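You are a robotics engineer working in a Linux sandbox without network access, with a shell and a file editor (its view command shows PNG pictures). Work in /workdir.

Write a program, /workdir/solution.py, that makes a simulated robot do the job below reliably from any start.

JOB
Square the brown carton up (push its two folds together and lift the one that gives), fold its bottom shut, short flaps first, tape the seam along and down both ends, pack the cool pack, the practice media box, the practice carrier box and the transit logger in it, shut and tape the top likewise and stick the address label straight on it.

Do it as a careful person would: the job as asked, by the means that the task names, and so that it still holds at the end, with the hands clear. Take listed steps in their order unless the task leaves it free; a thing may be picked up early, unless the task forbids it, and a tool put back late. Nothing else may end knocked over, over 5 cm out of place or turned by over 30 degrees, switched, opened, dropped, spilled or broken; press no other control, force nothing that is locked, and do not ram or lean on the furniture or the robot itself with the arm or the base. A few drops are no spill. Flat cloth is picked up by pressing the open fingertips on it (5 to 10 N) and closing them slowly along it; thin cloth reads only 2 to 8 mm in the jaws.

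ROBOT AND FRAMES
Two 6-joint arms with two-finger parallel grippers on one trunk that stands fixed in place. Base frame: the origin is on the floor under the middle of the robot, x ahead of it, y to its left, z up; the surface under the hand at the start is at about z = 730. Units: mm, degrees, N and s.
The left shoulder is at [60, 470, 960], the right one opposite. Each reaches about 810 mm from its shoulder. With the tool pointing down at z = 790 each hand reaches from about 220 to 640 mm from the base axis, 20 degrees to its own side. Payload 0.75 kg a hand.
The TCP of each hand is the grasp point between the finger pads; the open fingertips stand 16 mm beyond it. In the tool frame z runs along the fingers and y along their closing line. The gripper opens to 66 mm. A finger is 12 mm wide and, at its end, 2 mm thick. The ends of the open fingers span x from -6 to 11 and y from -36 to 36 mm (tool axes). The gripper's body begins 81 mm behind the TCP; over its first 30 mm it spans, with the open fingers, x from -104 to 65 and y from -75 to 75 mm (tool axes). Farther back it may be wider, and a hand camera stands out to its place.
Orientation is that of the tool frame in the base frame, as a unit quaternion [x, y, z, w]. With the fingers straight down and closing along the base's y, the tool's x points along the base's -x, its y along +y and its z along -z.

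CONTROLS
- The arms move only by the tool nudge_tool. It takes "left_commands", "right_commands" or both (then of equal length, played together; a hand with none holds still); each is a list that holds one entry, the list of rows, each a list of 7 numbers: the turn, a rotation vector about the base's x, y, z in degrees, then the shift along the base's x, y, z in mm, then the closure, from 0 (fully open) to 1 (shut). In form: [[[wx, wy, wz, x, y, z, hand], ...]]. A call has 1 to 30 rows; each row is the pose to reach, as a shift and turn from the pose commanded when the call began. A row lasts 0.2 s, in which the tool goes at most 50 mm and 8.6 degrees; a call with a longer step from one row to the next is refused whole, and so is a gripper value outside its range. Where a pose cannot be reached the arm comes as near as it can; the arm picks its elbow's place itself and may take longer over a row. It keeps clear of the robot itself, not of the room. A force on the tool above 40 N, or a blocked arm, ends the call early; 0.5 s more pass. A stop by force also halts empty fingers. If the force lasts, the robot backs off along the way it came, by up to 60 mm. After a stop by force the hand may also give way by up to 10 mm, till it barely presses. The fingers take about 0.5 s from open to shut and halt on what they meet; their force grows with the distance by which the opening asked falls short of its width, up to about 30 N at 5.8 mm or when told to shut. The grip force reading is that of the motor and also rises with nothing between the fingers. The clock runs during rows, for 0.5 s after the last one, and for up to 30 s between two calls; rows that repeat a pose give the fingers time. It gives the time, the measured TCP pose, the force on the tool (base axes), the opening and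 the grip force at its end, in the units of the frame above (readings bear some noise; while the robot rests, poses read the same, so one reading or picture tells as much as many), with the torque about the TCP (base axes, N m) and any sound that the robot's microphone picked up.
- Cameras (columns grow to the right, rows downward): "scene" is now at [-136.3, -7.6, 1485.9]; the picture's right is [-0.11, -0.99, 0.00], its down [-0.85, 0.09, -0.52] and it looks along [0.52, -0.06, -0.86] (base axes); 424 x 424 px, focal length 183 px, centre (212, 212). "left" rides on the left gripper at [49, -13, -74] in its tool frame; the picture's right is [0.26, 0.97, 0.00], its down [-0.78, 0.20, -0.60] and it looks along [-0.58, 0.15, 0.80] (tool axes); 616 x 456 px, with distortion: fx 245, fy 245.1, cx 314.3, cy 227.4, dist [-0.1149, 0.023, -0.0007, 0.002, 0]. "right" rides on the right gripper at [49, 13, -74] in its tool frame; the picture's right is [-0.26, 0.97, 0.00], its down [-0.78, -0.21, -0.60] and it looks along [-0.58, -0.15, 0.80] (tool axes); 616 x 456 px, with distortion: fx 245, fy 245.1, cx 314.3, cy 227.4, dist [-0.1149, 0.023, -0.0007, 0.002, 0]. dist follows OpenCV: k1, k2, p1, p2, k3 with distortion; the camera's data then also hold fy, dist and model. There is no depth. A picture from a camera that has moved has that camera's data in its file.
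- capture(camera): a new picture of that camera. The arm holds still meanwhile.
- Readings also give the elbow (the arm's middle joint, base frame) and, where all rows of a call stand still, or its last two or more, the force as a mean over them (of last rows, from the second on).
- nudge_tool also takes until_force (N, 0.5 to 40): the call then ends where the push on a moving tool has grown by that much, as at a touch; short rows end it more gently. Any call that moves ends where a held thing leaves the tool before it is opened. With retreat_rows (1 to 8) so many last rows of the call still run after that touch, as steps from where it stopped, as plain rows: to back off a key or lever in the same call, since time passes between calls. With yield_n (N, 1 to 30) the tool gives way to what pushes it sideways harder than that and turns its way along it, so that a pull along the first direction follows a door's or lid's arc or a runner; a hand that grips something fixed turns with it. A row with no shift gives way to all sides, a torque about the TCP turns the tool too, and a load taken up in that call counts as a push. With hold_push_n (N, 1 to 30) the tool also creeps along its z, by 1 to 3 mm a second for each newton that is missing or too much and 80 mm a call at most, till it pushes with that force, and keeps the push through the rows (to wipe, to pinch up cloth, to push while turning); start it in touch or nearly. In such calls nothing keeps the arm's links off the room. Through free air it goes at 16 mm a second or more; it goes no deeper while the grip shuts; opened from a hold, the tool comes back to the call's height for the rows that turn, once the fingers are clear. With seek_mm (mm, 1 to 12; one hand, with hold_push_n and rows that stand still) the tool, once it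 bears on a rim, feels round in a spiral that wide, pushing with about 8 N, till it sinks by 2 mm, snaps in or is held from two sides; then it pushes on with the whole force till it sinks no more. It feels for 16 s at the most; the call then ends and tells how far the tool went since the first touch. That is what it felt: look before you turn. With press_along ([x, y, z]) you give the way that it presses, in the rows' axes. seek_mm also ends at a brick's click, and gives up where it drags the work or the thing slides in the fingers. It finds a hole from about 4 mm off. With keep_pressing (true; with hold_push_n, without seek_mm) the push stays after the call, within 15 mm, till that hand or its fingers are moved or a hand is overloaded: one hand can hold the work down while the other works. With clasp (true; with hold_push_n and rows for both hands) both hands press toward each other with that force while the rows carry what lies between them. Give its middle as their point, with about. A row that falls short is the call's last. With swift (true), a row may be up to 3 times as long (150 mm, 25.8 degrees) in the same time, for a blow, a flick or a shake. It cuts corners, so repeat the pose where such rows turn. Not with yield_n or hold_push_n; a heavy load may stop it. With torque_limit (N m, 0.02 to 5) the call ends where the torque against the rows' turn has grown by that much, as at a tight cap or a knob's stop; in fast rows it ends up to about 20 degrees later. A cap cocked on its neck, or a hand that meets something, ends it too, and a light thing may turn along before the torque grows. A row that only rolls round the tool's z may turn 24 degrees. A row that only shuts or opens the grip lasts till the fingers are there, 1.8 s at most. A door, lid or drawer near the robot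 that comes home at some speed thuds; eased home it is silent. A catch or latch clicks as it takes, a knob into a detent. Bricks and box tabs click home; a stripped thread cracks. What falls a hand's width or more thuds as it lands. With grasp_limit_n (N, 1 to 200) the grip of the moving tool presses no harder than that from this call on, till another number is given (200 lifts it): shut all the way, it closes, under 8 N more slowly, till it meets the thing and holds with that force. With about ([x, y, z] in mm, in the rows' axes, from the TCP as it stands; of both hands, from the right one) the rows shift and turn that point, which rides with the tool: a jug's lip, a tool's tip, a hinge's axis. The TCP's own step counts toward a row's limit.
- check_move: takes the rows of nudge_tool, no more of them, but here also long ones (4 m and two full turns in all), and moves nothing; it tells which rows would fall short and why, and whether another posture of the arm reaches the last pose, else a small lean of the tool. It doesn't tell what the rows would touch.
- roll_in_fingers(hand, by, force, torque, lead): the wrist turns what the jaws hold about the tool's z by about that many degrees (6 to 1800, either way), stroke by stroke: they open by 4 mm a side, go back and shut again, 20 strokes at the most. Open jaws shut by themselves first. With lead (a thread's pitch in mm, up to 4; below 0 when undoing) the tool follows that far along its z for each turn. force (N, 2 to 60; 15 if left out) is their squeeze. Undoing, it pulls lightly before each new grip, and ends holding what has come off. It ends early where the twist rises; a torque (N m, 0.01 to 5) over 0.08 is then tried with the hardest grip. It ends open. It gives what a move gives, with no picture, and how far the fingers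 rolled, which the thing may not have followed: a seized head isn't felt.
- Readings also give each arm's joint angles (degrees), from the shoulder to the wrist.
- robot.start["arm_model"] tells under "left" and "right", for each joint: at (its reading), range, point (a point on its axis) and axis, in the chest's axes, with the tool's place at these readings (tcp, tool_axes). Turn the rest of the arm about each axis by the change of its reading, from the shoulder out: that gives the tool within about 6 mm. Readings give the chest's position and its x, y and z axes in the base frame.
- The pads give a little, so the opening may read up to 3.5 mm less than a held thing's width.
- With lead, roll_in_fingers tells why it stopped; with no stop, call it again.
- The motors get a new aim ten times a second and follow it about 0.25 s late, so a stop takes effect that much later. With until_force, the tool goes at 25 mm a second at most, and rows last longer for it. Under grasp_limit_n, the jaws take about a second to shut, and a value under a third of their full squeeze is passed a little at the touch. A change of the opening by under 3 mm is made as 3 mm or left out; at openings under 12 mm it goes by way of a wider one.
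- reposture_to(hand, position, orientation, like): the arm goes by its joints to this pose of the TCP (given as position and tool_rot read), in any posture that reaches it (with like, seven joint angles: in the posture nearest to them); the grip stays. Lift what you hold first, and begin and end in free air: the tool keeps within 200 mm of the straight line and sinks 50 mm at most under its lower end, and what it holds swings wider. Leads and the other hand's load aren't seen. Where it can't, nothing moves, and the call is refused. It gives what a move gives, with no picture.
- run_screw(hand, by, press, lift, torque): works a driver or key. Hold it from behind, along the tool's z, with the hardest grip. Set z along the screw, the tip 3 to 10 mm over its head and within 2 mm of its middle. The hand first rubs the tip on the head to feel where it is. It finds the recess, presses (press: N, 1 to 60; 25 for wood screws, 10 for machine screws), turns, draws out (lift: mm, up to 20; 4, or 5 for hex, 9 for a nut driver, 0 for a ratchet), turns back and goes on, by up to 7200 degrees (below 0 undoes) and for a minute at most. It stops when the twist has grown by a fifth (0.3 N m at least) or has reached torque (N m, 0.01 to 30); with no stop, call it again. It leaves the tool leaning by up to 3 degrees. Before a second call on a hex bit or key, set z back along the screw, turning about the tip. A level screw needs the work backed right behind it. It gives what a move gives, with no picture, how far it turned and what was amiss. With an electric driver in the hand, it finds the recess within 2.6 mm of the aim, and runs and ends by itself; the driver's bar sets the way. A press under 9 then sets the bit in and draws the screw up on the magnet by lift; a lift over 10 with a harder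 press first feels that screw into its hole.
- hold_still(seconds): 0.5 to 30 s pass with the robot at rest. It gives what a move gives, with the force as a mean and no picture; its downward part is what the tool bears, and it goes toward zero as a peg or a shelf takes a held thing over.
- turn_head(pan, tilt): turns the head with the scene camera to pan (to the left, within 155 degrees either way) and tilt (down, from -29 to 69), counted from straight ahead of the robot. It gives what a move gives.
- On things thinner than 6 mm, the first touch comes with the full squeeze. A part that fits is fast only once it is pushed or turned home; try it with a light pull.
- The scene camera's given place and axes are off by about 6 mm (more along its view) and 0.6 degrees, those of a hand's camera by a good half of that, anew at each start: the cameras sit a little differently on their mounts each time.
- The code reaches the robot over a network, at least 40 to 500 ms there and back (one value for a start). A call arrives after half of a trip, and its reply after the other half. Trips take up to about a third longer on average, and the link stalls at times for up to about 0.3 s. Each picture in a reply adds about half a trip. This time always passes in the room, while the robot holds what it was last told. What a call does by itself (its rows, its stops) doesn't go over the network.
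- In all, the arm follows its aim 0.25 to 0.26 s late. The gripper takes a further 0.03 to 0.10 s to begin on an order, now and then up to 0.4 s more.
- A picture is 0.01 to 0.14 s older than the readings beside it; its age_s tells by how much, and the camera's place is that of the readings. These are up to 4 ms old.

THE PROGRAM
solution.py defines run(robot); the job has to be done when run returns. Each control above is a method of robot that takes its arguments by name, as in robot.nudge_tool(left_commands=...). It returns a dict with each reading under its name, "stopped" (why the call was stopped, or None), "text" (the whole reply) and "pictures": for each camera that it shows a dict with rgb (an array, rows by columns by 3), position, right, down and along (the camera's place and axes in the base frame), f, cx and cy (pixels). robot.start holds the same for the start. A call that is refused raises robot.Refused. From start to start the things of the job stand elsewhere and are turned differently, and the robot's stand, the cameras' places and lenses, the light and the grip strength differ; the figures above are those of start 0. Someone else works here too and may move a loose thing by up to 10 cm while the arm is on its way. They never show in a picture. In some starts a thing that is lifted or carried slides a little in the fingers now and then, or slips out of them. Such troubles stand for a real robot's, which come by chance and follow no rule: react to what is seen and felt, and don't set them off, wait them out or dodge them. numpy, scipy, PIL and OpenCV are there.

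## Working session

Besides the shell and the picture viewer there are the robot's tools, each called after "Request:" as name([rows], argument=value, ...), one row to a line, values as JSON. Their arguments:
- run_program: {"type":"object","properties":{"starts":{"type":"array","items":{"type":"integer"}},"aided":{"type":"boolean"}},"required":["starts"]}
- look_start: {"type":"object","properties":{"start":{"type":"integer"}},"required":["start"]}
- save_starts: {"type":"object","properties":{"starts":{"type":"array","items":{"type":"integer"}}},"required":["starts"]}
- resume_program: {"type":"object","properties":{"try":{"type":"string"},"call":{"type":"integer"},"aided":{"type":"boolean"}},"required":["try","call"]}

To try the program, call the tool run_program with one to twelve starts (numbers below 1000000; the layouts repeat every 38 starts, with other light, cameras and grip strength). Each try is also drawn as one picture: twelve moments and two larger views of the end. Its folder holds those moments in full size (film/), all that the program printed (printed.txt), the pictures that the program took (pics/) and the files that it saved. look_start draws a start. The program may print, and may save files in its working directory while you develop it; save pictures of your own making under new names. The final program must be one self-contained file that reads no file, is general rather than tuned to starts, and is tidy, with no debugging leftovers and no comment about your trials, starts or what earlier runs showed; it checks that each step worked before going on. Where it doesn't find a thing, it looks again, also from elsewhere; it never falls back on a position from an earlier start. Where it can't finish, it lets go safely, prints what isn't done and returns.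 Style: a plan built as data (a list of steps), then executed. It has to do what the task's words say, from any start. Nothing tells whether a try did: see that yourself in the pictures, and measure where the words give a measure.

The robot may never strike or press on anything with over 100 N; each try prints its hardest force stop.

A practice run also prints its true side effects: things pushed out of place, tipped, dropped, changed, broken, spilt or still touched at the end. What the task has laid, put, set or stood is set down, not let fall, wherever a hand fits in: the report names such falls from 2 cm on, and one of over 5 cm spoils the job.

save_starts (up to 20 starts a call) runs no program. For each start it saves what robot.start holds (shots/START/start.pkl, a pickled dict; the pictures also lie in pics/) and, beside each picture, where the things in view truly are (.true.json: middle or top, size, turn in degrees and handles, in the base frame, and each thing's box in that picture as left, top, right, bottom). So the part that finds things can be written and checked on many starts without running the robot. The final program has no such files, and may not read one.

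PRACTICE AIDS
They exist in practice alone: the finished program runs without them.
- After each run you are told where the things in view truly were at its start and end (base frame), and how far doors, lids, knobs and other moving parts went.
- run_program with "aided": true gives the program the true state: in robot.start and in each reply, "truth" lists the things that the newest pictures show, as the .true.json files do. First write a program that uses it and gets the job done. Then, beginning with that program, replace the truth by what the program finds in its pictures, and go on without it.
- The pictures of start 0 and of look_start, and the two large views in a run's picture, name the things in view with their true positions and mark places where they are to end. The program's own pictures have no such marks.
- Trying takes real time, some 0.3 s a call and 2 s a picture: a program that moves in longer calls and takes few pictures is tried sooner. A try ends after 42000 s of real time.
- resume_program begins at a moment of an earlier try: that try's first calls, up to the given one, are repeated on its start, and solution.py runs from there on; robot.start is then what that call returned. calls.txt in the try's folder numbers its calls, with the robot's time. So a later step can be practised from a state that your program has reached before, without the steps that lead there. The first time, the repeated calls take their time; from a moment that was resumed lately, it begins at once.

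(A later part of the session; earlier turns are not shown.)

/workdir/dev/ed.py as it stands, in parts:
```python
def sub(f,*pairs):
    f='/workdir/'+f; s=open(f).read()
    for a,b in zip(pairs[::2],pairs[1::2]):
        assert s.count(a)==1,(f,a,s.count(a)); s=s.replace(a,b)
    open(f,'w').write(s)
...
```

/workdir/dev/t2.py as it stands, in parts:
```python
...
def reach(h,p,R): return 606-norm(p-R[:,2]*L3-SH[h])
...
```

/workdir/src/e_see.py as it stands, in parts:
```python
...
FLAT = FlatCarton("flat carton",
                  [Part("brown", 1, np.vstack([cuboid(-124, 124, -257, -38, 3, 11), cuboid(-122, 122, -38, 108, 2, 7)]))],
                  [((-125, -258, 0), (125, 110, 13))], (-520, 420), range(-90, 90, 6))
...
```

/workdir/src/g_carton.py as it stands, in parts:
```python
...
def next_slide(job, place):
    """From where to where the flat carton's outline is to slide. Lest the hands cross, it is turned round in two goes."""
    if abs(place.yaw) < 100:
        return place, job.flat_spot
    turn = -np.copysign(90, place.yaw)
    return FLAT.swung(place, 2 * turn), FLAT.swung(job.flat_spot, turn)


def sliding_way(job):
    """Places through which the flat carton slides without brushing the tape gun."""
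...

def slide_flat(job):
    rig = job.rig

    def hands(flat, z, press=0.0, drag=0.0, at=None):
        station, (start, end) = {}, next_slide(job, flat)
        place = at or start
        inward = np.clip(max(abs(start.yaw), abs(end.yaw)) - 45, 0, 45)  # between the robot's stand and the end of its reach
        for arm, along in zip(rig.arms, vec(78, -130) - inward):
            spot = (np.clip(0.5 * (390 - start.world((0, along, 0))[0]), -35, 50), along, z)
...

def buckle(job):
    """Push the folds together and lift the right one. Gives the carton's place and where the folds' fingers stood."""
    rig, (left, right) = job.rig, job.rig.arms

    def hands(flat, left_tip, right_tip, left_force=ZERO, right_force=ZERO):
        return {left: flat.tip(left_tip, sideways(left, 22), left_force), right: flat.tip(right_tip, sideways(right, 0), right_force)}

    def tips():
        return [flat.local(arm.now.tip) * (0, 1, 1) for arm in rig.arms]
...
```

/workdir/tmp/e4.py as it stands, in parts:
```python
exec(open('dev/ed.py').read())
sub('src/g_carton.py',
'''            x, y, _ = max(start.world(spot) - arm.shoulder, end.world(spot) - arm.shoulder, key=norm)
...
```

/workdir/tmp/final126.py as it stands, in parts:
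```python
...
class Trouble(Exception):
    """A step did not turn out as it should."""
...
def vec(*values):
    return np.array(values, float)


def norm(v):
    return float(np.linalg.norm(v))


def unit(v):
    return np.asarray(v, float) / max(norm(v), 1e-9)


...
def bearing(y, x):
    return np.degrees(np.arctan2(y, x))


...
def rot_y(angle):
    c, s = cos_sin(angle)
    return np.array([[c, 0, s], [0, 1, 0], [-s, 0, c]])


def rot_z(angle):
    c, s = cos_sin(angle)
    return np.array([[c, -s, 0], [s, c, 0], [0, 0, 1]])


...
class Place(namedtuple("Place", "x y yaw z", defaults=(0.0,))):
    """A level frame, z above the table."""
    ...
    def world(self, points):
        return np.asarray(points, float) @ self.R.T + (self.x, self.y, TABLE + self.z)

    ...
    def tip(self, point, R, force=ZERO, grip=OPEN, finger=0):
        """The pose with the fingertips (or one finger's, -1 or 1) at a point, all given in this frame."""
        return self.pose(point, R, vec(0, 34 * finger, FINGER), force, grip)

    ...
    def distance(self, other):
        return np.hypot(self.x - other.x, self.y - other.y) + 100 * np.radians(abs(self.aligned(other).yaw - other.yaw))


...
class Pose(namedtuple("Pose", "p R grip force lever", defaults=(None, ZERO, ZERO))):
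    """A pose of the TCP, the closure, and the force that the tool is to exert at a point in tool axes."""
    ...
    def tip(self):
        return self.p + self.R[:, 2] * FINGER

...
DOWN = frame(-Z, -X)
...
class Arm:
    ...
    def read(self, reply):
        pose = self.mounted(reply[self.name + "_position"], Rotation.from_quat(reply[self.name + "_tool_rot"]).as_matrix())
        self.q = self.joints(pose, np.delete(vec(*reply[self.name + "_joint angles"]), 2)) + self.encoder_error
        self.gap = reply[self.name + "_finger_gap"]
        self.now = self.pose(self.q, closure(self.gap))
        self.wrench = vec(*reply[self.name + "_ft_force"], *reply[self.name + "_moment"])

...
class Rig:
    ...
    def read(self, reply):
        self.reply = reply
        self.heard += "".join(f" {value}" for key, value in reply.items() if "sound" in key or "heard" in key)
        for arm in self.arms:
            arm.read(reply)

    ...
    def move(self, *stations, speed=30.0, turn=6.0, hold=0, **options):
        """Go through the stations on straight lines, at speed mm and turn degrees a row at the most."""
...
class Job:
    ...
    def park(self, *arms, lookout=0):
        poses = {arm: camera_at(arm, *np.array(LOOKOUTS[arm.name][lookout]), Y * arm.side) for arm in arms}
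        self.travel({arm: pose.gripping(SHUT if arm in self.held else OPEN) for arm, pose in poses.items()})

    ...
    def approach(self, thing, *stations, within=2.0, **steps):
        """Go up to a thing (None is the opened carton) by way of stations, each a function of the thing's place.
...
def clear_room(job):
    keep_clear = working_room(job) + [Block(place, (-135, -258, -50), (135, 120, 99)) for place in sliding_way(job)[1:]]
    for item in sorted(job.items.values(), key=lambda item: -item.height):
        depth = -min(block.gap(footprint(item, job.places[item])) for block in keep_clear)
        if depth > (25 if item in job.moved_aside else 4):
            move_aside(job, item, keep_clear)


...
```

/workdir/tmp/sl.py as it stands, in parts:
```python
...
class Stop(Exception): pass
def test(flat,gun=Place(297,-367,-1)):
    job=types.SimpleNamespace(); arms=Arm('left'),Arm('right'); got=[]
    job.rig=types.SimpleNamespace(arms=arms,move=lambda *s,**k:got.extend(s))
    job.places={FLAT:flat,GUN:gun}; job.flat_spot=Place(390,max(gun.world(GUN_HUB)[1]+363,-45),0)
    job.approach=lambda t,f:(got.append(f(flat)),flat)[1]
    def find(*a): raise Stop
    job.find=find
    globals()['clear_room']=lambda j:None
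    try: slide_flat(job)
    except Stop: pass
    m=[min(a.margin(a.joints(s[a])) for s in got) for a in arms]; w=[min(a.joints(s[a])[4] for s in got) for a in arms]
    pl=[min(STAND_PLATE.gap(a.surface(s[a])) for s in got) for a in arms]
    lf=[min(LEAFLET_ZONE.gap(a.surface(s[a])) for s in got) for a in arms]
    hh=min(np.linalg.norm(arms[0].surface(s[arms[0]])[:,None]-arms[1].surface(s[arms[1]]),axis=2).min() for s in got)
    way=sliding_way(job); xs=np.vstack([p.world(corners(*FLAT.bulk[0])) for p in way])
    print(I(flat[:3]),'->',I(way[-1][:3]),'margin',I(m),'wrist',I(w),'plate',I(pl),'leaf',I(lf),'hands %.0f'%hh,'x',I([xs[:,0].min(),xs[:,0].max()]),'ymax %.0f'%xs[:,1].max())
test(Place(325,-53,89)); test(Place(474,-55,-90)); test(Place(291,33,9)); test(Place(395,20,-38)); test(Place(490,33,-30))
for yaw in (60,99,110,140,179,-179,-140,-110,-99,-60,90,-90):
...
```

Request:
run_program(starts=[37,75,113,151,189,227], aided=true)

```text
start 37: the program ran to its end; ended at 339 s after 196 calls; force stops 0; side effects: none; picture: runs/128_start37/film.png
truly, at the start (base frame, mm): brown carton middle [325.0, -53.0, 732.0], turned -1.0 degrees; cool pack middle [315.0, 151.0, 742.0], turned 40.0 degrees; brown carton inside top [324.0, -98.0, 808.0], turned -1.0 degrees; practice media box middle [288.0, 334.0, 749.0], turned 33.0 degrees; practice carrier box middle [456.0, 153.0, 743.0], turned 1.0 degrees; transit logger middle [523.0, 295.0, 739.0], turned -35.0 degrees; address label middle [318.0, -597.0, 806.0], turned -101.0 degrees; brown carton left bottom flap middle [288.0, -137.0, 738.0], turned to 0.0 degrees (shut 90.0, open 0.0); brown carton front bottom flap middle [323.0, -142.0, 732.0], turned to 0.0 degrees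 (shut 90.0, open 0.0); brown carton left wall middle [290.0, -52.0, 738.0], turned to 2.0 degrees (shut 90.0, open 0.0); brown carton left top flap middle [292.0, 33.0, 738.0], turned to 0.0 degrees (shut 90.0, open 0.0); brown carton front top flap middle [327.0, 36.0, 732.0], turned to 0.0 degrees (shut 90.0, open 0.0); brown carton back bottom flap middle [473.0, -146.0, 741.0], turned to 0.0 degrees (shut 90.0, open 0.0); brown carton back wall middle [475.0, -57.0, 741.0], turned to 178.0 degrees (shut 90.0, open 0.0); brown carton back top flap middle [477.0, 32.0, 741.0], turned to 0.0 degrees (shut 90.0, open 0.0); blue tape gun middle [376.0, -351.0, 759.0], turned -1.0 degrees
truly, at the end (base frame, mm): brown carton middle [290.0, -5.0, 856.0], turned -85.0 degrees; cool pack middle [331.0, 247.0, 742.0], turned 1.0 degrees; brown carton inside top [366.0, 2.0, 901.0], turned -85.0 degrees; practice media box middle [409.0, 347.0, 749.0], turned -4.0 degrees; practice carrier box middle [453.0, 266.0, 743.0], turned 90.0 degrees; transit logger middle [523.0, 295.0, 739.0], turned -35.0 degrees; address label middle [318.0, -597.0, 806.0], turned -101.0 degrees; brown carton left bottom flap middle [357.0, 108.0, 941.0], turned to 0.4 degrees (shut 90.0, open 0.0); brown carton right bottom flap middle [376.0, -114.0, 941.0], turned to 0.2 degrees (shut 90.0, open 0.0); brown carton left wall middle [357.0, 109.0, 856.0], turned to 86.6 degrees (shut 90.0, open 0.0); brown carton right wall middle [376.0, -114.0, 856.0], turned to 86.6 degrees (shut 90.0, open 0.0); brown carton left top flap middle [357.0, 108.0, 772.0], turned to 0.2 degrees (shut 90.0, open 0.0); brown carton back bottom flap middle [443.0, -1.0, 945.0], turned to 0.5 degrees (shut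 90.0, open 0.0); brown carton right top flap middle [376.0, -114.0, 772.0], turned to -0.0 degrees (shut 90.0, open 0.0); brown carton front bottom flap middle [290.0, -5.0, 945.0], turned to 0.7 degrees (shut 90.0, open 0.0); blue tape gun middle [376.0, -351.0, 759.0], turned -1.0 degrees
truly, parts that move: brown carton left bottom flap turns from 90 (shut) to 0 (open) degrees: 0 at the start, 0 to 0.4 on the way, 0.4 at the end; brown carton front bottom flap turns from 90 (shut) to 0 (open) degrees: 0 at the start, 0 to 0.7 on the way, 0.7 at the end; brown carton left wall turns from 90 (shut) to 0 (open) degrees: 2 at the start, 2 to 135 on the way, 86.6 at the end; brown carton left top flap turns from 90 (shut) to 0 (open) degrees: 0 at the start, 0 to 0.4 on the way, 0.2 at the end; brown carton front top flap turns from 90 (shut) to 0 (open) degrees: 0 at the start, 0 to 0.1 on the way, 0.1 at the end; brown carton back bottom flap turns from 90 (shut) to 0 (open) degrees: 0 at the start, 0 to 0.5 on the way, 0.5 at the end; brown carton back wall turns from 90 (shut) to 0 (open) degrees: 178 at the start, 45 to 178 on the way, 93.3 at the end; brown carton back top flap turns from 90 (shut) to 0 (open) degrees: 0 at the start, -0.2 to 3.4 on the way, 3.4 at the end
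open the flat carton: neither fold gave

start 75: the program ran to its end; ended at 220 s after 156 calls; force stops 0; side effects: none; picture: runs/128_start75/film.png
truly, at the start (base frame, mm): cool pack middle [315.0, 151.0, 742.0], turned 40.0 degrees; brown carton inside top [324.0, -98.0, 808.0], turned -1.0 degrees; practice media box middle [288.0, 334.0, 749.0], turned 33.0 degrees; practice carrier box middle [456.0, 153.0, 743.0], turned 1.0 degrees; transit logger middle [523.0, 295.0, 739.0], turned -35.0 degrees; address label middle [318.0, -597.0, 806.0], turned -101.0 degrees; brown carton front bottom flap middle [323.0, -142.0, 732.0], turned to 0.0 degrees (shut 90.0, open 0.0); brown carton left bottom flap middle [288.0, -137.0, 738.0], turned to 0.0 degrees (shut 90.0, open 0.0); blue tape gun middle [376.0, -351.0, 759.0], turned -1.0 degrees; brown carton back bottom flap middle [473.0, -146.0, 741.0], turned to 0.0 degrees (shut 90.0, open 0.0); brown carton left top flap middle [292.0, 33.0, 738.0], turned to 0.0 degrees (shut 90.0, open 0.0); brown carton front top flap middle [327.0, 36.0, 732.0], turned to 0.0 degrees (shut 90.0, open 0.0); brown carton left wall middle [290.0, -52.0, 738.0], turned to 2.0 degrees (shut 90.0, open 0.0); brown carton back top flap middle [477.0, 32.0, 741.0], turned to 0.0 degrees (shut 90.0, open 0.0); brown carton back wall middle [475.0, -57.0, 741.0], turned to 178.0 degrees (shut 90.0, open 0.0); carton leaflet middle [707.0, -206.0, 863.0], turned -89.0 degrees
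truly, at the end (base frame, mm): brown carton middle [291.0, -4.0, 856.0], turned -87.0 degrees; cool pack middle [328.0, 239.0, 742.0], turned 3.0 degrees; brown carton inside top [368.0, 0.0, 901.0], turned -87.0 degrees; practice media box middle [388.0, 348.0, 749.0], turned -2.0 degrees; practice carrier box middle [449.0, 270.0, 743.0], turned 92.0 degrees; transit logger middle [523.0, 295.0, 739.0], turned -35.0 degrees; address label middle [318.0, -597.0, 806.0], turned -101.0 degrees; brown carton left bottom flap middle [362.0, 110.0, 941.0], turned to 0.2 degrees (shut 90.0, open 0.0); brown carton right bottom flap middle [375.0, -113.0, 941.0], turned to 0.1 degrees (shut 90.0, open 0.0); brown carton left wall middle [362.0, 110.0, 856.0], turned to 88.6 degrees (shut 90.0, open 0.0); brown carton right wall middle [375.0, -113.0, 856.0], turned to 88.6 degrees (shut 90.0, open 0.0); brown carton left top flap middle [362.0, 110.0, 772.0], turned to 0.7 degrees (shut 90.0, open 0.0); brown carton back bottom flap middle [445.0, 2.0, 945.0], turned to 0.5 degrees (shut 90.0, open 0.0); brown carton right top flap middle [375.0, -113.0, 772.0], turned to 0.0 degrees (shut 90.0, open 0.0); brown carton front bottom flap middle [292.0, -4.0, 945.0], turned to 0.9 degrees (shut 90.0, open 0.0); blue tape gun middle [376.0, -351.0, 759.0], turned -1.0 degrees
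truly, parts that move: brown carton front bottom flap turns from 90 (shut) to 0 (open) degrees: 0 at the start, 0 to 0.9 on the way, 0.9 at the end; brown carton left bottom flap turns from 90 (shut) to 0 (open) degrees: 0 at the start, 0 to 0.2 on the way, 0.2 at the end; brown carton back bottom flap turns from 90 (shut) to 0 (open) degrees: 0 at the start, 0 to 0.5 on the way, 0.5 at the end; brown carton left top flap turns from 90 (shut) to 0 (open) degrees: 0 at the start, 0 to 0.7 on the way, 0.7 at the end; brown carton front top flap turns from 90 (shut) to 0 (open) degrees: 0 at the start, 0 to 0.2 on the way, 0.2 at the end; brown carton left wall turns from 90 (shut) to 0 (open) degrees: 2 at the start, 2 to 135 on the way, 88.6 at the end; brown carton back top flap turns from 90 (shut) to 0 (open) degrees: 0 at the start, -0.1 to 3.5 on the way, 3.5 at the end; brown carton back wall turns from 90 (shut) to 0 (open) degrees: 178 at the start, 45 to 178 on the way, 91.1 at the end

start 113: the program ran to its end; ended at 239 s after 172 calls; force stops 0; side effects: none; picture: runs/128_start113/film.png
truly, at the start (base frame, mm): cool pack middle [315.0, 151.0, 742.0], turned 40.0 degrees; brown carton inside top [324.0, -98.0, 808.0], turned -1.0 degrees; practice media box middle [288.0, 334.0, 749.0], turned 33.0 degrees; practice carrier box middle [456.0, 153.0, 743.0], turned 1.0 degrees; transit logger middle [523.0, 295.0, 739.0], turned -35.0 degrees; address label middle [318.0, -597.0, 806.0], turned -101.0 degrees; brown carton left bottom flap middle [288.0, -137.0, 738.0], turned to 0.0 degrees (shut 90.0, open 0.0); brown carton front bottom flap middle [323.0, -142.0, 732.0], turned to 0.0 degrees (shut 90.0, open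 0.0); brown carton left wall middle [290.0, -52.0, 738.0], turned to 2.0 degrees (shut 90.0, open 0.0); brown carton left top flap middle [292.0, 33.0, 738.0], turned to 0.0 degrees (shut 90.0, open 0.0); brown carton front top flap middle [327.0, 36.0, 732.0], turned to 0.0 degrees (shut 90.0, open 0.0); brown carton back bottom flap middle [473.0, -146.0, 741.0], turned to 0.0 degrees (shut 90.0, open 0.0); brown carton back wall middle [475.0, -57.0, 741.0], turned to 178.0 degrees (shut 90.0, open 0.0); brown carton back top flap middle [477.0, 32.0, 741.0], turned to 0.0 degrees (shut 90.0, open 0.0); blue tape gun middle [376.0, -351.0, 759.0], turned -1.0 degrees; carton leaflet middle [707.0, -206.0, 863.0], turned -89.0 degrees
truly, at the end (base frame, mm): brown carton middle [291.0, -4.0, 856.0], turned -86.0 degrees; cool pack middle [329.0, 235.0, 742.0], turned 0.0 degrees; brown carton inside top [367.0, 1.0, 901.0], turned -86.0 degrees; practice media box middle [387.0, 342.0, 749.0], turned -1.0 degrees; practice carrier box middle [449.0, 260.0, 743.0], turned 90.0 degrees; transit logger middle [523.0, 295.0, 739.0], turned -35.0 degrees; address label middle [318.0, -597.0, 806.0], turned -101.0 degrees; brown carton left bottom flap middle [360.0, 110.0, 941.0], turned to 0.2 degrees (shut 90.0, open 0.0); brown carton right bottom flap middle [375.0, -113.0, 941.0], turned to 0.1 degrees (shut 90.0, open 0.0); brown carton left wall middle [360.0, 110.0, 856.0], turned to 87.6 degrees (shut 90.0, open 0.0); brown carton right wall middle [375.0, -113.0, 856.0], turned to 87.6 degrees (shut 90.0, open 0.0); brown carton left top flap middle [360.0, 110.0, 772.0], turned to 0.2 degrees (shut 90.0, open 0.0); brown carton back bottom flap middle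 [444.0, 1.0, 945.0], turned to 0.5 degrees (shut 90.0, open 0.0); brown carton right top flap middle [375.0, -113.0, 772.0], turned to 0.0 degrees (shut 90.0, open 0.0); brown carton front bottom flap middle [291.0, -4.0, 945.0], turned to 0.8 degrees (shut 90.0, open 0.0); blue tape gun middle [376.0, -351.0, 759.0], turned -1.0 degrees
truly, parts that move: brown carton left bottom flap turns from 90 (shut) to 0 (open) degrees: 0 at the start, 0 to 0.2 on the way, 0.2 at the end; brown carton front bottom flap turns from 90 (shut) to 0 (open) degrees: 0 at the start, 0 to 0.8 on the way, 0.8 at the end; brown carton left wall turns from 90 (shut) to 0 (open) degrees: 2 at the start, 2 to 135 on the way, 87.6 at the end; brown carton left top flap turns from 90 (shut) to 0 (open) degrees: 0 at the start, 0 to 0.3 on the way, 0.2 at the end; brown carton front top flap turns from 90 (shut) to 0 (open) degrees: 0 at the start, 0 to 0 on the way, 0 at the end; brown carton back bottom flap turns from 90 (shut) to 0 (open) degrees: 0 at the start, 0 to 0.5 on the way, 0.5 at the end; brown carton back wall turns from 90 (shut) to 0 (open) degrees: 178 at the start, 45 to 178 on the way, 92.1 at the end; brown carton back top flap turns from 90 (shut) to 0 (open) degrees: 0 at the start, -0.2 to 1.3 on the way, 1.3 at the end

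start 151: the program ran to its end; ended at 221 s after 159 calls; force stops 0; side effects: none; picture: runs/128_start151/film.png
truly, at the start (base frame, mm): cool pack middle [315.0, 151.0, 742.0], turned 40.0 degrees; brown carton inside top [324.0, -98.0, 808.0], turned -1.0 degrees; practice media box middle [288.0, 334.0, 749.0], turned 33.0 degrees; practice carrier box middle [456.0, 153.0, 743.0], turned 1.0 degrees; transit logger middle [523.0, 295.0, 739.0], turned -35.0 degrees; address label middle [318.0, -597.0, 806.0], turned -101.0 degrees; brown carton left bottom flap middle [288.0, -137.0, 738.0], turned to 0.0 degrees (shut 90.0, open 0.0); brown carton front bottom flap middle [323.0, -142.0, 732.0], turned to 0.0 degrees (shut 90.0, open 0.0); brown carton left wall middle [290.0, -52.0, 738.0], turned to 2.0 degrees (shut 90.0, open 0.0); brown carton back bottom flap middle [473.0, -146.0, 741.0], turned to 0.0 degrees (shut 90.0, open 0.0); brown carton left top flap middle [292.0, 33.0, 738.0], turned to 0.0 degrees (shut 90.0, open 0.0); brown carton front top flap middle [327.0, 36.0, 732.0], turned to 0.0 degrees (shut 90.0, open 0.0); brown carton back wall middle [475.0, -57.0, 741.0], turned to 178.0 degrees (shut 90.0, open 0.0); blue tape gun middle [376.0, -351.0, 759.0], turned -1.0 degrees; brown carton back top flap middle [477.0, 32.0, 741.0], turned to 0.0 degrees (shut 90.0, open 0.0); carton leaflet middle [707.0, -206.0, 863.0], turned -89.0 degrees
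truly, at the end (base frame, mm): brown carton middle [290.0, -5.0, 856.0], turned -85.0 degrees; cool pack middle [329.0, 233.0, 742.0], turned -177.0 degrees; brown carton inside top [366.0, 2.0, 901.0], turned -85.0 degrees; practice media box middle [406.0, 344.0, 749.0], turned -3.0 degrees; practice carrier box middle [450.0, 264.0, 743.0], turned 92.0 degrees; transit logger middle [523.0, 295.0, 739.0], turned -35.0 degrees; address label middle [318.0, -597.0, 806.0], turned -101.0 degrees; brown carton left bottom flap middle [357.0, 109.0, 941.0], turned to 0.0 degrees (shut 90.0, open 0.0); brown carton right bottom flap middle [376.0, -114.0, 941.0], turned to -0.1 degrees (shut 90.0, open 0.0); brown carton left wall middle [357.0, 109.0, 856.0], turned to 86.9 degrees (shut 90.0, open 0.0); brown carton right wall middle [376.0, -114.0, 856.0], turned to 86.9 degrees (shut 90.0, open 0.0); brown carton left top flap middle [357.0, 109.0, 772.0], turned to 0.4 degrees (shut 90.0, open 0.0); brown carton back bottom flap middle [443.0, 1.0, 945.0], turned to 0.5 degrees (shut 90.0, open 0.0); brown carton right top flap middle [376.0, -114.0, 772.0], turned to 0.1 degrees (shut 90.0, open 0.0); brown carton front bottom flap middle [290.0, -5.0, 945.0], turned to 1.2 degrees (shut 90.0, open 0.0); blue tape gun middle [376.0, -351.0, 759.0], turned -1.0 degrees
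truly, parts that move: brown carton left bottom flap turns from 90 (shut) to 0 (open) degrees: 0 at the start, 0 to 0 on the way, 0 at the end; brown carton front bottom flap turns from 90 (shut) to 0 (open) degrees: 0 at the start, 0 to 1.3 on the way, 1.2 at the end; brown carton left wall turns from 90 (shut) to 0 (open) degrees: 2 at the start, 2 to 135 on the way, 86.9 at the end; brown carton back bottom flap turns from 90 (shut) to 0 (open) degrees: 0 at the start, 0 to 0.5 on the way, 0.5 at the end; brown carton left top flap turns from 90 (shut) to 0 (open) degrees: 0 at the start, 0 to 0.4 on the way, 0.4 at the end; brown carton front top flap turns from 90 (shut) to 0 (open) degrees: 0 at the start, 0 to 0.2 on the way, 0.2 at the end; brown carton back wall turns from 90 (shut) to 0 (open) degrees: 178 at the start, 45 to 178 on the way, 92.4 at the end; brown carton back top flap turns from 90 (shut) to 0 (open) degrees: 0 at the start, -0.1 to 4.6 on the way, 4.6 at the end

start 189: the program ran to its end; ended at 200 s after 155 calls; force stops 0; side effects: none; picture: runs/128_start189/film.png
truly, at the start (base frame, mm): cool pack middle [315.0, 151.0, 742.0], turned 40.0 degrees; brown carton inside top [324.0, -98.0, 808.0], turned -1.0 degrees; practice media box middle [288.0, 334.0, 749.0], turned 33.0 degrees; practice carrier box middle [456.0, 153.0, 743.0], turned 1.0 degrees; transit logger middle [523.0, 295.0, 739.0], turned -35.0 degrees; address label middle [318.0, -597.0, 806.0], turned -101.0 degrees; brown carton front bottom flap middle [323.0, -142.0, 732.0], turned to 0.0 degrees (shut 90.0, open 0.0); brown carton left bottom flap middle [288.0, -137.0, 738.0], turned to 0.0 degrees (shut 90.0, open 0.0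); brown carton back bottom flap middle [473.0, -146.0, 741.0], turned to 0.0 degrees (shut 90.0, open 0.0); blue tape gun middle [376.0, -351.0, 759.0], turned -1.0 degrees; brown carton left top flap middle [292.0, 33.0, 738.0], turned to 0.0 degrees (shut 90.0, open 0.0); brown carton front top flap middle [327.0, 36.0, 732.0], turned to 0.0 degrees (shut 90.0, open 0.0); brown carton left wall middle [290.0, -52.0, 738.0], turned to 2.0 degrees (shut 90.0, open 0.0); brown carton back wall middle [475.0, -57.0, 741.0], turned to 178.0 degrees (shut 90.0, open 0.0); brown carton back top flap middle [477.0, 32.0, 741.0], turned to 0.0 degrees (shut 90.0, open 0.0); carton leaflet middle [707.0, -206.0, 863.0], turned -89.0 degrees
truly, at the end (base frame, mm): brown carton middle [289.0, -5.0, 856.0], turned -85.0 degrees; cool pack middle [472.0, 237.0, 742.0], turned 1.0 degrees; brown carton inside top [366.0, 2.0, 901.0], turned -85.0 degrees; practice media box middle [385.0, 344.0, 749.0], turned -2.0 degrees; practice carrier box middle [510.0, 376.0, 743.0], turned 0.0 degrees; transit logger middle [523.0, 295.0, 739.0], turned -35.0 degrees; address label middle [318.0, -597.0, 806.0], turned -101.0 degrees; brown carton left bottom flap middle [356.0, 108.0, 941.0], turned to 0.0 degrees (shut 90.0, open 0.0); brown carton right bottom flap middle [376.0, -115.0, 941.0], turned to -0.0 degrees (shut 90.0, open 0.0); brown carton left wall middle [356.0, 108.0, 856.0], turned to 85.7 degrees (shut 90.0, open 0.0); brown carton right wall middle [376.0, -115.0, 856.0], turned to 85.7 degrees (shut 90.0, open 0.0); brown carton back bottom flap middle [442.0, -2.0, 945.0], turned to 0.5 degrees (shut 90.0, open 0.0); brown carton left top flap middle [356.0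, 107.0, 772.0], turned to 0.6 degrees (shut 90.0, open 0.0); brown carton right top flap middle [376.0, -115.0, 772.0], turned to 0.0 degrees (shut 90.0, open 0.0); brown carton front bottom flap middle [290.0, -5.0, 945.0], turned to 0.8 degrees (shut 90.0, open 0.0); blue tape gun middle [376.0, -351.0, 759.0], turned -1.0 degrees
truly, parts that move: brown carton front bottom flap turns from 90 (shut) to 0 (open) degrees: 0 at the start, 0 to 0.8 on the way, 0.8 at the end; brown carton left bottom flap turns from 90 (shut) to 0 (open) degrees: 0 at the start, 0 to 0 on the way, 0 at the end; brown carton back bottom flap turns from 90 (shut) to 0 (open) degrees: 0 at the start, 0 to 0.5 on the way, 0.5 at the end; brown carton left top flap turns from 90 (shut) to 0 (open) degrees: 0 at the start, 0 to 0.6 on the way, 0.6 at the end; brown carton front top flap turns from 90 (shut) to 0 (open) degrees: 0 at the start, 0 to 0.2 on the way, 0.2 at the end; brown carton left wall turns from 90 (shut) to 0 (open) degrees: 2 at the start, 2 to 135 on the way, 85.7 at the end; brown carton back wall turns from 90 (shut) to 0 (open) degrees: 178 at the start, 45 to 178 on the way, 94.3 at the end; brown carton back top flap turns from 90 (shut) to 0 (open) degrees: 0 at the start, -0.1 to 0.8 on the way, 0.8 at the end

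start 227: the program ran to its end; ended at 230 s after 162 calls; force stops 0; side effects: none; picture: runs/128_start227/film.png
truly, at the start (base frame, mm): cool pack middle [315.0, 151.0, 742.0], turned 40.0 degrees; brown carton inside top [324.0, -98.0, 808.0], turned -1.0 degrees; practice media box middle [288.0, 334.0, 749.0], turned 33.0 degrees; practice carrier box middle [456.0, 153.0, 743.0], turned 1.0 degrees; transit logger middle [523.0, 295.0, 739.0], turned -35.0 degrees; address label middle [318.0, -597.0, 806.0], turned -101.0 degrees; brown carton back top flap middle [477.0, 32.0, 741.0], turned to 0.0 degrees (shut 90.0, open 0.0); brown carton front top flap middle [327.0, 36.0, 732.0], turned to 0.0 degrees (shut 90.0, open 0.0); brown carton left top flap middle [292.0, 33.0, 738.0], turned to 0.0 degrees (shut 90.0, open 0.0); brown carton left bottom flap middle [288.0, -137.0, 738.0], turned to 0.0 degrees (shut 90.0, open 0.0); brown carton back wall middle [475.0, -57.0, 741.0], turned to 178.0 degrees (shut 90.0, open 0.0); brown carton front bottom flap middle [323.0, -142.0, 732.0], turned to 0.0 degrees (shut 90.0, open 0.0); brown carton left wall middle [290.0, -52.0, 738.0], turned to 2.0 degrees (shut 90.0, open 0.0); brown carton back bottom flap middle [473.0, -146.0, 741.0], turned to 0.0 degrees (shut 90.0, open 0.0); blue tape gun middle [376.0, -351.0, 759.0], turned -1.0 degrees
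truly, at the end (base frame, mm): brown carton middle [288.0, -5.0, 856.0], turned -86.0 degrees; cool pack middle [327.0, 228.0, 742.0], turned 1.0 degrees; brown carton inside top [365.0, 0.0, 901.0], turned -86.0 degrees; practice media box middle [407.0, 344.0, 749.0], turned -3.0 degrees; practice carrier box middle [449.0, 260.0, 743.0], turned 89.0 degrees; transit logger middle [523.0, 295.0, 739.0], turned -35.0 degrees; address label middle [318.0, -597.0, 806.0], turned -101.0 degrees; brown carton left bottom flap middle [358.0, 108.0, 941.0], turned to 0.0 degrees (shut 90.0, open 0.0); brown carton right bottom flap middle [372.0, -115.0, 941.0], turned to -0.0 degrees (shut 90.0, open 0.0); brown carton left wall middle [358.0, 108.0, 856.0], turned to 87.2 degrees (shut 90.0, open 0.0); brown carton right wall middle [372.0, -115.0, 856.0], turned to 87.2 degrees (shut 90.0, open 0.0); brown carton back bottom flap middle [441.0, -2.0, 945.0], turned to 0.5 degrees (shut 90.0, open 0.0); brown carton left top flap middle [358.0, 107.0, 772.0], turned to 0.5 degrees (shut 90.0, open 0.0); brown carton right top flap middle [372.0, -115.0, 772.0], turned to 0.0 degrees (shut 90.0, open 0.0); brown carton front bottom flap middle [288.0, -5.0, 945.0], turned to 0.5 degrees (shut 90.0, open 0.0); blue tape gun middle [376.0, -351.0, 759.0], turned -1.0 degrees
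truly, parts that move: brown carton back top flap turns from 90 (shut) to 0 (open) degrees: 0 at the start, -0.2 to 4.6 on the way, 4.6 at the end; brown carton front top flap turns from 90 (shut) to 0 (open) degrees: 0 at the start, 0 to 0 on the way, 0 at the end; brown carton left top flap turns from 90 (shut) to 0 (open) degrees: 0 at the start, 0 to 0.5 on the way, 0.5 at the end; brown carton left bottom flap turns from 90 (shut) to 0 (open) degrees: 0 at the start, 0 to 0 on the way, 0 at the end; brown carton back wall turns from 90 (shut) to 0 (open) degrees: 178 at the start, 45 to 178 on the way, 92.7 at the end; brown carton front bottom flap turns from 90 (shut) to 0 (open) degrees: 0 at the start, 0 to 0.5 on the way, 0.5 at the end; brown carton left wall turns from 90 (shut) to 0 (open) degrees: 2 at the start, 2 to 135 on the way, 87.2 at the end; brown carton back bottom flap turns from 90 (shut) to 0 (open) degrees: 0 at the start, 0 to 0.5 on the way, 0.5 at the end
```

Request:
resume_program(try="126_start37", call=261, aided=true)

```text
start 37: the program ran to its end; ended at 743 s after 157 calls; force stops 0; side effects: none; picture: runs/129_start37/film.png
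truly, at the start (base frame, mm): brown carton middle [325.0, -53.0, 732.0], turned -1.0 degrees; cool pack middle [315.0, 151.0, 742.0], turned 40.0 degrees; brown carton inside top [324.0, -98.0, 808.0], turned -1.0 degrees; practice media box middle [288.0, 334.0, 749.0], turned 33.0 degrees; practice carrier box middle [456.0, 153.0, 743.0], turned 1.0 degrees; transit logger middle [523.0, 295.0, 739.0], turned -35.0 degrees; address label middle [318.0, -597.0, 806.0], turned -101.0 degrees; brown carton left bottom flap middle [288.0, -137.0, 738.0], turned to 0.0 degrees (shut 90.0, open 0.0); brown carton front bottom flap middle [323.0, -142.0, 732.0], turned to 0.0 degrees (shut 90.0, open 0.0); brown carton left wall middle [290.0, -52.0, 738.0], turned to 2.0 degrees (shut 90.0, open 0.0); brown carton left top flap middle [292.0, 33.0, 738.0], turned to 0.0 degrees (shut 90.0, open 0.0); brown carton front top flap middle [327.0, 36.0, 732.0], turned to 0.0 degrees (shut 90.0, open 0.0); brown carton back bottom flap middle [473.0, -146.0, 741.0], turned to 0.0 degrees (shut 90.0, open 0.0); brown carton back wall middle [475.0, -57.0, 741.0], turned to 178.0 degrees (shut 90.0, open 0.0); brown carton back top flap middle [477.0, 32.0, 741.0], turned to 0.0 degrees (shut 90.0, open 0.0); blue tape gun middle [376.0, -351.0, 759.0], turned -1.0 degrees
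truly, at the end (base frame, mm): brown carton middle [289.0, -3.0, 856.0], turned -85.0 degrees; cool pack middle [528.0, 394.0, 742.0], turned 0.0 degrees; brown carton inside top [365.0, 4.0, 901.0], turned -85.0 degrees; practice media box middle [387.0, 365.0, 749.0], turned 0.0 degrees; practice carrier box middle [452.0, 265.0, 743.0], turned 89.0 degrees; transit logger middle [523.0, 295.0, 739.0], turned -35.0 degrees; address label middle [318.0, -597.0, 806.0], turned -101.0 degrees; brown carton left bottom flap middle [356.0, 110.0, 941.0], turned to 0.2 degrees (shut 90.0, open 0.0); brown carton right bottom flap middle [375.0, -113.0, 941.0], turned to 0.1 degrees (shut 90.0, open 0.0); brown carton left wall middle [356.0, 110.0, 856.0], turned to 85.8 degrees (shut 90.0, open 0.0); brown carton right wall middle [375.0, -113.0, 856.0], turned to 85.8 degrees (shut 90.0, open 0.0); brown carton back bottom flap middle [442.0, 0.0, 945.0], turned to -0.2 degrees (shut 90.0, open 0.0); brown carton left top flap middle [356.0, 110.0, 772.0], turned to 0.1 degrees (shut 90.0, open 0.0); brown carton right top flap middle [375.0, -113.0, 772.0], turned to -0.0 degrees (shut 90.0, open 0.0); brown carton front bottom flap middle [289.0, -3.0, 945.0], turned to 0.7 degrees (shut 90.0, open 0.0); blue tape gun middle [376.0, -351.0, 759.0], turned -1.0 degrees
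truly, parts that move: brown carton left bottom flap turns from 90 (shut) to 0 (open) degrees: 0 at the start, 0 to 0.4 on the way, 0.2 at the end; brown carton front bottom flap turns from 90 (shut) to 0 (open) degrees: 0 at the start, 0 to 0.7 on the way, 0.7 at the end; brown carton left wall turns from 90 (shut) to 0 (open) degrees: 2 at the start, 2 to 135 on the way, 85.8 at the end; brown carton left top flap turns from 90 (shut) to 0 (open) degrees: 0 at the start, 0 to 0.1 on the way, 0.1 at the end; brown carton front top flap turns from 90 (shut) to 0 (open) degrees: 0 at the start, 0 to 0.2 on the way, 0.2 at the end; brown carton back bottom flap turns from 90 (shut) to 0 (open) degrees: 0 at the start, -0.2 to 0 on the way, -0.2 at the end; brown carton back wall turns from 90 (shut) to 0 (open) degrees: 178 at the start, 45 to 178 on the way, 94.1 at the end; brown carton back top flap turns from 90 (shut) to 0 (open) degrees: 0 at the start, 0 to 1.7 on the way, 1.7 at the end
open the flat carton: a pose was out of reach
```

```bash
cd /workdir && grep -nE "slide_flat|flat carton|!!|SHORT|STOP|let_go" runs/129_start37/log.txt | cut -c1-200 | head -50; for s in 37 189; do echo; grep -E "frame|slide_flat|flat carton|!!|SHORT|STOP" runs/128_start$s/log.txt | cut -c1-170 | head -14; done
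```

```text
9:frame 0.4753385335039789 [ 4.  -1.3  0. ] flat carton[400 -112 -179][-2 3] tape gun[291 -367 -1][2 -1] dress label[326 -596 -11][-1 0] cool pack[328 232 359][-2 1] e media box[388 366 1][0 -1] carri
10:== 1 open the flat carton call 26 clock 506 12:26:19
27:44 539 t slide_flat:1328 l[5 -181 87]e[1 1 2] r[4 26 86]e[-1 0 1]  
28:  find flat carton [401 -115 -179] T[402 -115 181 2 0]
29:48 543 m slide_flat:1334 l[3 -181 29]e[0 1 1] r[4 26 30]e[-2 0 2]  
30:49 545 m slide_flat:1335 l[5 -183 15]e[2 -1 5]F[-6 8 22] r[6 29 14]e[0 3 4]F[-8 -6 22]  
31:51 554 m slide_flat:1336 l[112 -60 15]e[-5 1 5] r[-93 -58 15]e[-2 -4 5]  
32:52 556 m slide_flat:1337 l[118 -61 83]e[1 0 -2] r[-92 -55 81]e[-1 -1 -4]  
33:  find flat carton [463 -52 -92]
34:  SHORT 56 left hand  rm can: row 9 (row 9: the arm would meet the other arm; short by 20.0 mm and 3.0 degrees)
35:  SHORT 56 right hand arm can: row 9 (row 9: the arm would meet the other arm; short by 11.0 mm and 4.0 degrees)
36:!! a pose was out of reach
37:58 564 m let_go:2233 l[432 -58 240]e[12 10 0] r[499 -84 211]e[5 5 14]  
38:59 566 m let_go:2234 l[424 -44 276]e[9 11 7] r[495 -89 244]e[8 7 16]  
39:60 568 m let_go:2235 l[427 -20 278]e[11 9 9] r[495 -115 272]e[8 7 17]  
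40:61 571 t let_go:2242 l[363 376 260]e[8 12 9] r[362 -469 268]e[8 5 18]  
41:62 576 t slide_flat:1328 l[-37 39 90]e[-2 6 5] r[42 -166 96]e[-8 9 11]  
42:  find flat carton [463 -52 -91] T[467 -54 267 2 0]
43:66 580 m slide_flat:1334 l[-37 33 29]e[-2 0 1] r[43 -167 37]e[-7 8 9]  
44:67 581 m slide_flat:1335 l[-37 33 16]e[-2 0 6] r[47 -170 15]e[-3 5 5]  
45:69 592 m slide_flat:1336 l[-108 -98 16]e[-4 12 6] r[103 -10 16]e[2 11 6]  
46:70 594 m slide_flat:1337 l[-108 -112 83]e[-4 -2 -2] r[96 -14 93]e[-5 7 8]  
47:  find flat carton [392 -13 -74] T[378 -15 -74 2 0]
48:74 601 t slide_flat:1328 l[-27 49 86]e[-3 0 1] r[45 -150 95]e[-5 9 10]  
49:  find flat carton [378 -18 -74] T[378 -15 -74 2 0]
50:78 605 m slide_flat:1334 l[-18 48 29]e[-1 0 1] r[46 -152 35]e[-4 8 7]  
51:  SHORT 79 right hand arm can: row 4 (row 4: the arm would meet the robot's body; short by 7.0 mm and 0.0 degrees)
52:  SHORT 81 right hand arm can: row 1 (row 1: the arm would meet the robot's body; short by 16.0 mm and 2.0 degrees)
53:82 611 m slide_flat:1335 l[-21 47 13]e[-4 -1 3] r[48 -152 22]e[-2 8 12]  
54:84 619 m slide_flat:1336 l[-87 16 13]e[-1 -3 3] r[125 29 14]e[-8 1 4]  
55:85 621 m slide_flat:1337 l[-86 15 83]e[0 -4 -2] r[133 31 86]e[1 3 1]  
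56:  find flat carton [388 21 -2] T[389 24 -3 2 0]
57:89 626 t slide_flat:1328 l[-3 76 84]e[-2 -2 -1] r[8 -130 84]e[5 0 -1]  
58:  find flat carton [385 23 -2] T[389 24 -3 2 0]
60:  find flat carton [388 24 -2] T[389 24 -3 2 0]
62:  find flat carton [387 25 -3] T[389 24 -3 2 0]

frame 0.467052209934943 [ 4.5 -1.8  0. ] tape gun[291 -367 0][2 -1] dress label[326 -595 -11][-1 1] cool pack[317 152 401][-1 1] e media box[290 335 34][0 0] carrier box[
== 1 open the flat carton call 26 clock 47 12:14:19
81 135 t slide_flat:1328 l[49 34 88]e[1 0 3] r[-34 -175 89]e[1 -1 4]  
  find flat carton [329 -53 88] T[330 -52 89 2 0]
85 138 m slide_flat:1334 l[48 35 30]e[0 0 2] r[-34 -174 31]e[1 0 3]  
86 140 m slide_flat:1335 l[49 36 12]e[1 1 2] r[-36 -172 15]e[-1 1 5]  
88 150 m slide_flat:1336 l[114 -107 12]e[1 -1 2] r[-102 -36 15]e[-4 -7 5]  
89 152 m slide_flat:1337 l[112 -105 83]e[-1 0 -2] r[-98 -28 83]e[0 1 -2]  
  find flat carton [392 17 5] T[392 16 6 2 0]
93 157 t slide_flat:1328 l[2 79 84]e[0 1 -1] r[-8 -131 85]e[-1 -1 0]  
  find flat carton [388 16 6] T[392 16 6 2 0]
97 161 m slide_flat:1334 l[6 79 28]e[0 1 0] r[-6 -130 28]e[1 0 0]  
98 163 m slide_flat:1335 l[4 80 10]e[-1 2 0] r[-8 -131 13]e[-1 -1 3]  
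99 165 m slide_flat:1336 l[17 84 10]e[1 1 0] r[-12 -126 14]e[5 -4 4]  

frame 0.3796771717266634 [ 4.3 -0.1  0. ] flat carton[326 -50 89][-3 1] tape gun[292 -368 0][3 -3] dress label[326 -595 -11][0 0] cool pack[317 152 401][-2 -1] e media bo
== 1 open the flat carton call 26 clock 34 12:14:13
78 98 t slide_flat:1328 l[49 35 86]e[0 1 1] r[-33 -176 88]e[2 -2 3]  
  find flat carton [329 -53 89] T[330 -51 89 2 0]
82 100 m slide_flat:1334 l[45 34 30]e[-3 0 2] r[-34 -177 31]e[1 -3 3]  
83 101 m slide_flat:1335 l[48 35 11]e[1 1 1] r[-37 -175 15]e[-2 -1 5]  
85 109 m slide_flat:1336 l[113 -110 11]e[2 -3 1] r[-103 -36 15]e[-4 -8 5]  
86 111 m slide_flat:1337 l[112 -107 82]e[1 0 -3] r[-99 -28 84]e[0 0 -1]  
  find flat carton [397 19 2] T[397 18 3 2 0]
90 115 t slide_flat:1328 l[0 78 83]e[2 0 -2] r[-6 -130 86]e[0 0 1]  
  find flat carton [393 19 3] T[397 18 3 2 0]
  find flat carton [394 17 3] T[397 18 3 2 0]
  find flat carton [392 19 3] T[397 18 3 2 0]
```

```bash
cd /workdir && cat > tmp/e5.py <<'E'
exec(open('dev/ed.py').read())
s=open('src/g_carton.py').read()
a=s.index('def slide_flat(job):'); b=s.index('def buckle(job):')
s=s[:a]+'''def sliding_spots(start, end):
    """Where the hands press on the flat carton: as far as can be from the robot's stand and from the end of its reach."""
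    def awkwardness(pair):
        return max(abs(stop.world(Y * along)[0] - 400) for stop in (start, end) for along in pair) - 0.7 * pair[0]

    pair = min((vec(78, -130) - inward for inward in range(0, 91, 15)), key=awkwardness)
    return [vec(np.clip(0.5 * (390 - start.world(Y * along)[0]), -35, 50), along, 0) for along in pair]


def slide_flat(job):
    rig = job.rig

    def hands(flat, z, press=0.0, drag=0.0, at=None):
        station, (start, end) = {}, next_slide(job, flat)
        place = at or start
        for arm, spot in zip(rig.arms, sliding_spots(start, end)):
            near, far = sorted((start, end), key=lambda stop: norm(stop.world(spot) - arm.shoulder))
            x, y, _ = far.world(spot) - arm.shoulder
            heading = bearing(y, x) - far.yaw + np.clip((far.yaw - near.yaw) / 2, -28, 28)
            R = rot_z(heading) @ rot_y(-np.clip((np.hypot(x, y) - 535) / 3.5, 6, 28)) @ DOWN
            onward = unit(end.world(spot) - start.world(spot)) @ place.R
            station[arm] = place.tip(spot + Z * z, R, onward * drag - Z * press)
        return station

    def above(flat):
        station = hands(flat, 85)
        if (station[rig.left].p - station[rig.right].p) @ (rig.left.now.p - rig.right.now.p) < 0:  # they would meet on the way
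            job.park(*rig.arms)
        return station

    for _ in range(5):
        clear_room(job)
        supposed, flat = job.places[FLAT], job.approach(FLAT, above)
        if Place.distance(*next_slide(job, flat)) < 16:
            return
        if abs(flat.yaw - supposed.yaw) > 90:  # it will sweep another part of the table
            continue
        way = sliding_way(job)
        rig.move(hands(flat, 28), speed=20)
        rig.move(hands(flat, 10, 4), speed=6)
        rig.move(*(hands(flat, 10, 4, 3, at=place) for place in way), speed=9, turn=2.5)
        rig.move(hands(flat, 85, at=way[-1]), speed=15)
        job.places[FLAT] = way[-1]
        job.find(FLAT, *rig.arms)
    raise Trouble("the flat carton does not follow the fingers")


'''+s[b:]
open('src/g_carton.py','w').write(s)
sub('tmp/sl.py',"job.rig=types.SimpleNamespace(arms=arms,","job.park=lambda *a:None\n    for a in arms: a.now=Pose(a.shoulder,None)\n    job.rig=types.SimpleNamespace(arms=arms,left=arms[0],right=arms[1],","test(Place(490,33,-30))","test(Place(490,33,-30)); test(Place(378,-18,-74)); test(Place(250,-53,89)); test(Place(400,-53,89))")
E
python3 tmp/e5.py && python3 tmp/sl.py; cat dev/ed.py; grep -c "neither fold" runs/12[1256]_start*/printed.txt | awk -F: '{print $2}' | sort | uniq -c; cat runs/12[1256]_start*/printed.txt runs/11[34]_start*/printed.txt | cut -c1-90 | sed 's/row [0-9]*/row/' | sort | uniq -c | sort -rn
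```

```text
[325 -53 89] -> [390 20 0] margin [18 17] wrist [47 33] plate [29 81] leaf [149 92] hands 71 x [265 515] ymax 130
[474 -55 -90] -> [390 20 0] margin [6 29] wrist [24 33] plate [59 38] leaf [90 152] hands 85 x [265 515] ymax 130
[291 33 9] -> [390 20 0] margin [23 26] wrist [37 42] plate [68 86] leaf [147 150] hands 47 x [265 515] ymax 130
[395 20 -38] -> [390 20 0] margin [25 26] wrist [43 40] plate [102 83] leaf [166 161] hands 55 x [265 515] ymax 130
[490 33 -30] -> [390 20 0] margin [18 23] wrist [40 42] plate [90 107] leaf [95 166] hands 66 x [265 515] ymax 130
[378 -18 -74] -> [390 20 0] margin [17 24] wrist [35 36] plate [87 10] leaf [146 147] hands 89 x [265 515] ymax 130
[250 -53 89] -> [390 20 0] margin [16 18] wrist [36 35] plate [-14 93] leaf [151 113] hands 80 x [265 515] ymax 130
[400 -53 89] -> [390 20 0] margin [19 16] wrist [47 28] plate [63 70] leaf [154 68] hands 49 x [265 515] ymax 130
[335 3 60] -> [390 20 0] margin [18 21] wrist [46 37] plate [66 96] leaf [156 118] hands 77 x [265 515] ymax 130
[326 -46 99] -> [390 20 0] margin [18 16] wrist [47 25] plate [22 70] leaf [150 91] hands 72 x [265 515] ymax 130
[330 -60 110] -> [390 20 0] margin [9 34] wrist [28 38] plate [208 42] leaf [99 256] hands 43 x [154 597] ymax 153
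[352 -92 140] -> [390 20 0] margin [6 33] wrist [22 38] plate [157 43] leaf [86 225] hands 49 x [154 597] ymax 153
[399 -109 179] -> [390 20 0] margin [-4 28] wrist [26 37] plate [100 35] leaf [83 183] hands 33 x [154 597] ymax 153
[401 -109 -179] -> [390 20 0] margin [17 16] wrist [43 28] plate [29 110] leaf [176 90] hands 42 x [183 626] ymax 153
[448 -92 -140] -> [390 20 0] margin [19 17] wrist [49 35] plate [37 170] leaf [230 89] hands 44 x [183 626] ymax 153
[470 -60 -110] -> [390 20 0] margin [24 18] wrist [45 46] plate [17 213] leaf [272 99] hands 46 x [183 626] ymax 153
[474 -46 -99] -> [390 20 0] margin [6 29] wrist [25 34] plate [60 31] leaf [85 153] hands 79 x [265 515] ymax 130
[465 3 -60] -> [390 20 0] margin [17 30] wrist [35 36] plate [76 73] leaf [116 159] hands 80 x [265 515] ymax 130
[326 -34 90] -> [390 20 0] margin [18 16] wrist [46 28] plate [29 74] leaf [149 93] hands 75 x [265 515] ymax 130
[474 -34 -90] -> [390 20 0] margin [10 29] wrist [23 34] plate [59 38] leaf [90 152] hands 84 x [265 515] ymax 130
def sub(f,*pairs):
    f='/workdir/'+f; s=open(f).read()
    for a,b in zip(pairs[::2],pairs[1::2]):
        assert s.count(a)==1,(f,a,s.count(a)); s=s.replace(a,b)
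    open(f,'w').write(s)
def between(f,a,b,new):
    f='/workdir/'+f; s=open(f).read(); assert s.count(a)==1,(a,s.count(a)); i=s.index(a); j=s.index(b,i+1) if b else len(s)
    open(f,'w').write(s[:i]+new+s[j:])
     32 0
      8 1
      1 5
     17 Done.
     16 open the flat carton: neither fold gave
     10 tape the top: no tape comes off the gun
      8 tape the bottom: no tape comes off the gun
      5 tape the bottom: things keep moving
      5 tape the bottom: the tape has gaps
      5 open the flat carton: the carton has stayed flat
      3 stick the address label on: the address label is not on the carton
      3 pack the transit logger: stopped in row (left hand): the held thing left the tool
      2 pack the practice media box: the practice media box is not squarely in the fingers
      2 pack the cool pack: stopped in row (left hand): the held thing left the tool
      2 open the flat carton: stopped in row (left hand): the held thing left the tool
      2 open the flat carton: stopped in row (left hand): the force on the tool passed its limit
      2 GAVE UP at 7
      1 turn the carton over: things keep moving
      1 tape the top: the tape has gaps
      1 tape the bottom: the tape gun has slipped
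      1 tape the bottom: the roller is caught
      1 square it up: the carton's corner is not under the finger
      1 pack the practice media box: stopped in row (left hand): the held thing left the tool
      1 pack the practice carrier box: stopped in row (left hand): the held thing left the tool
      1 Not done: stick the address label on; smooth the label down; take the hands clear
      1 Not done: open the flat carton; square it up; stand it bottom up; fold the short bottom fl
      1 GAVE UP at 17
```

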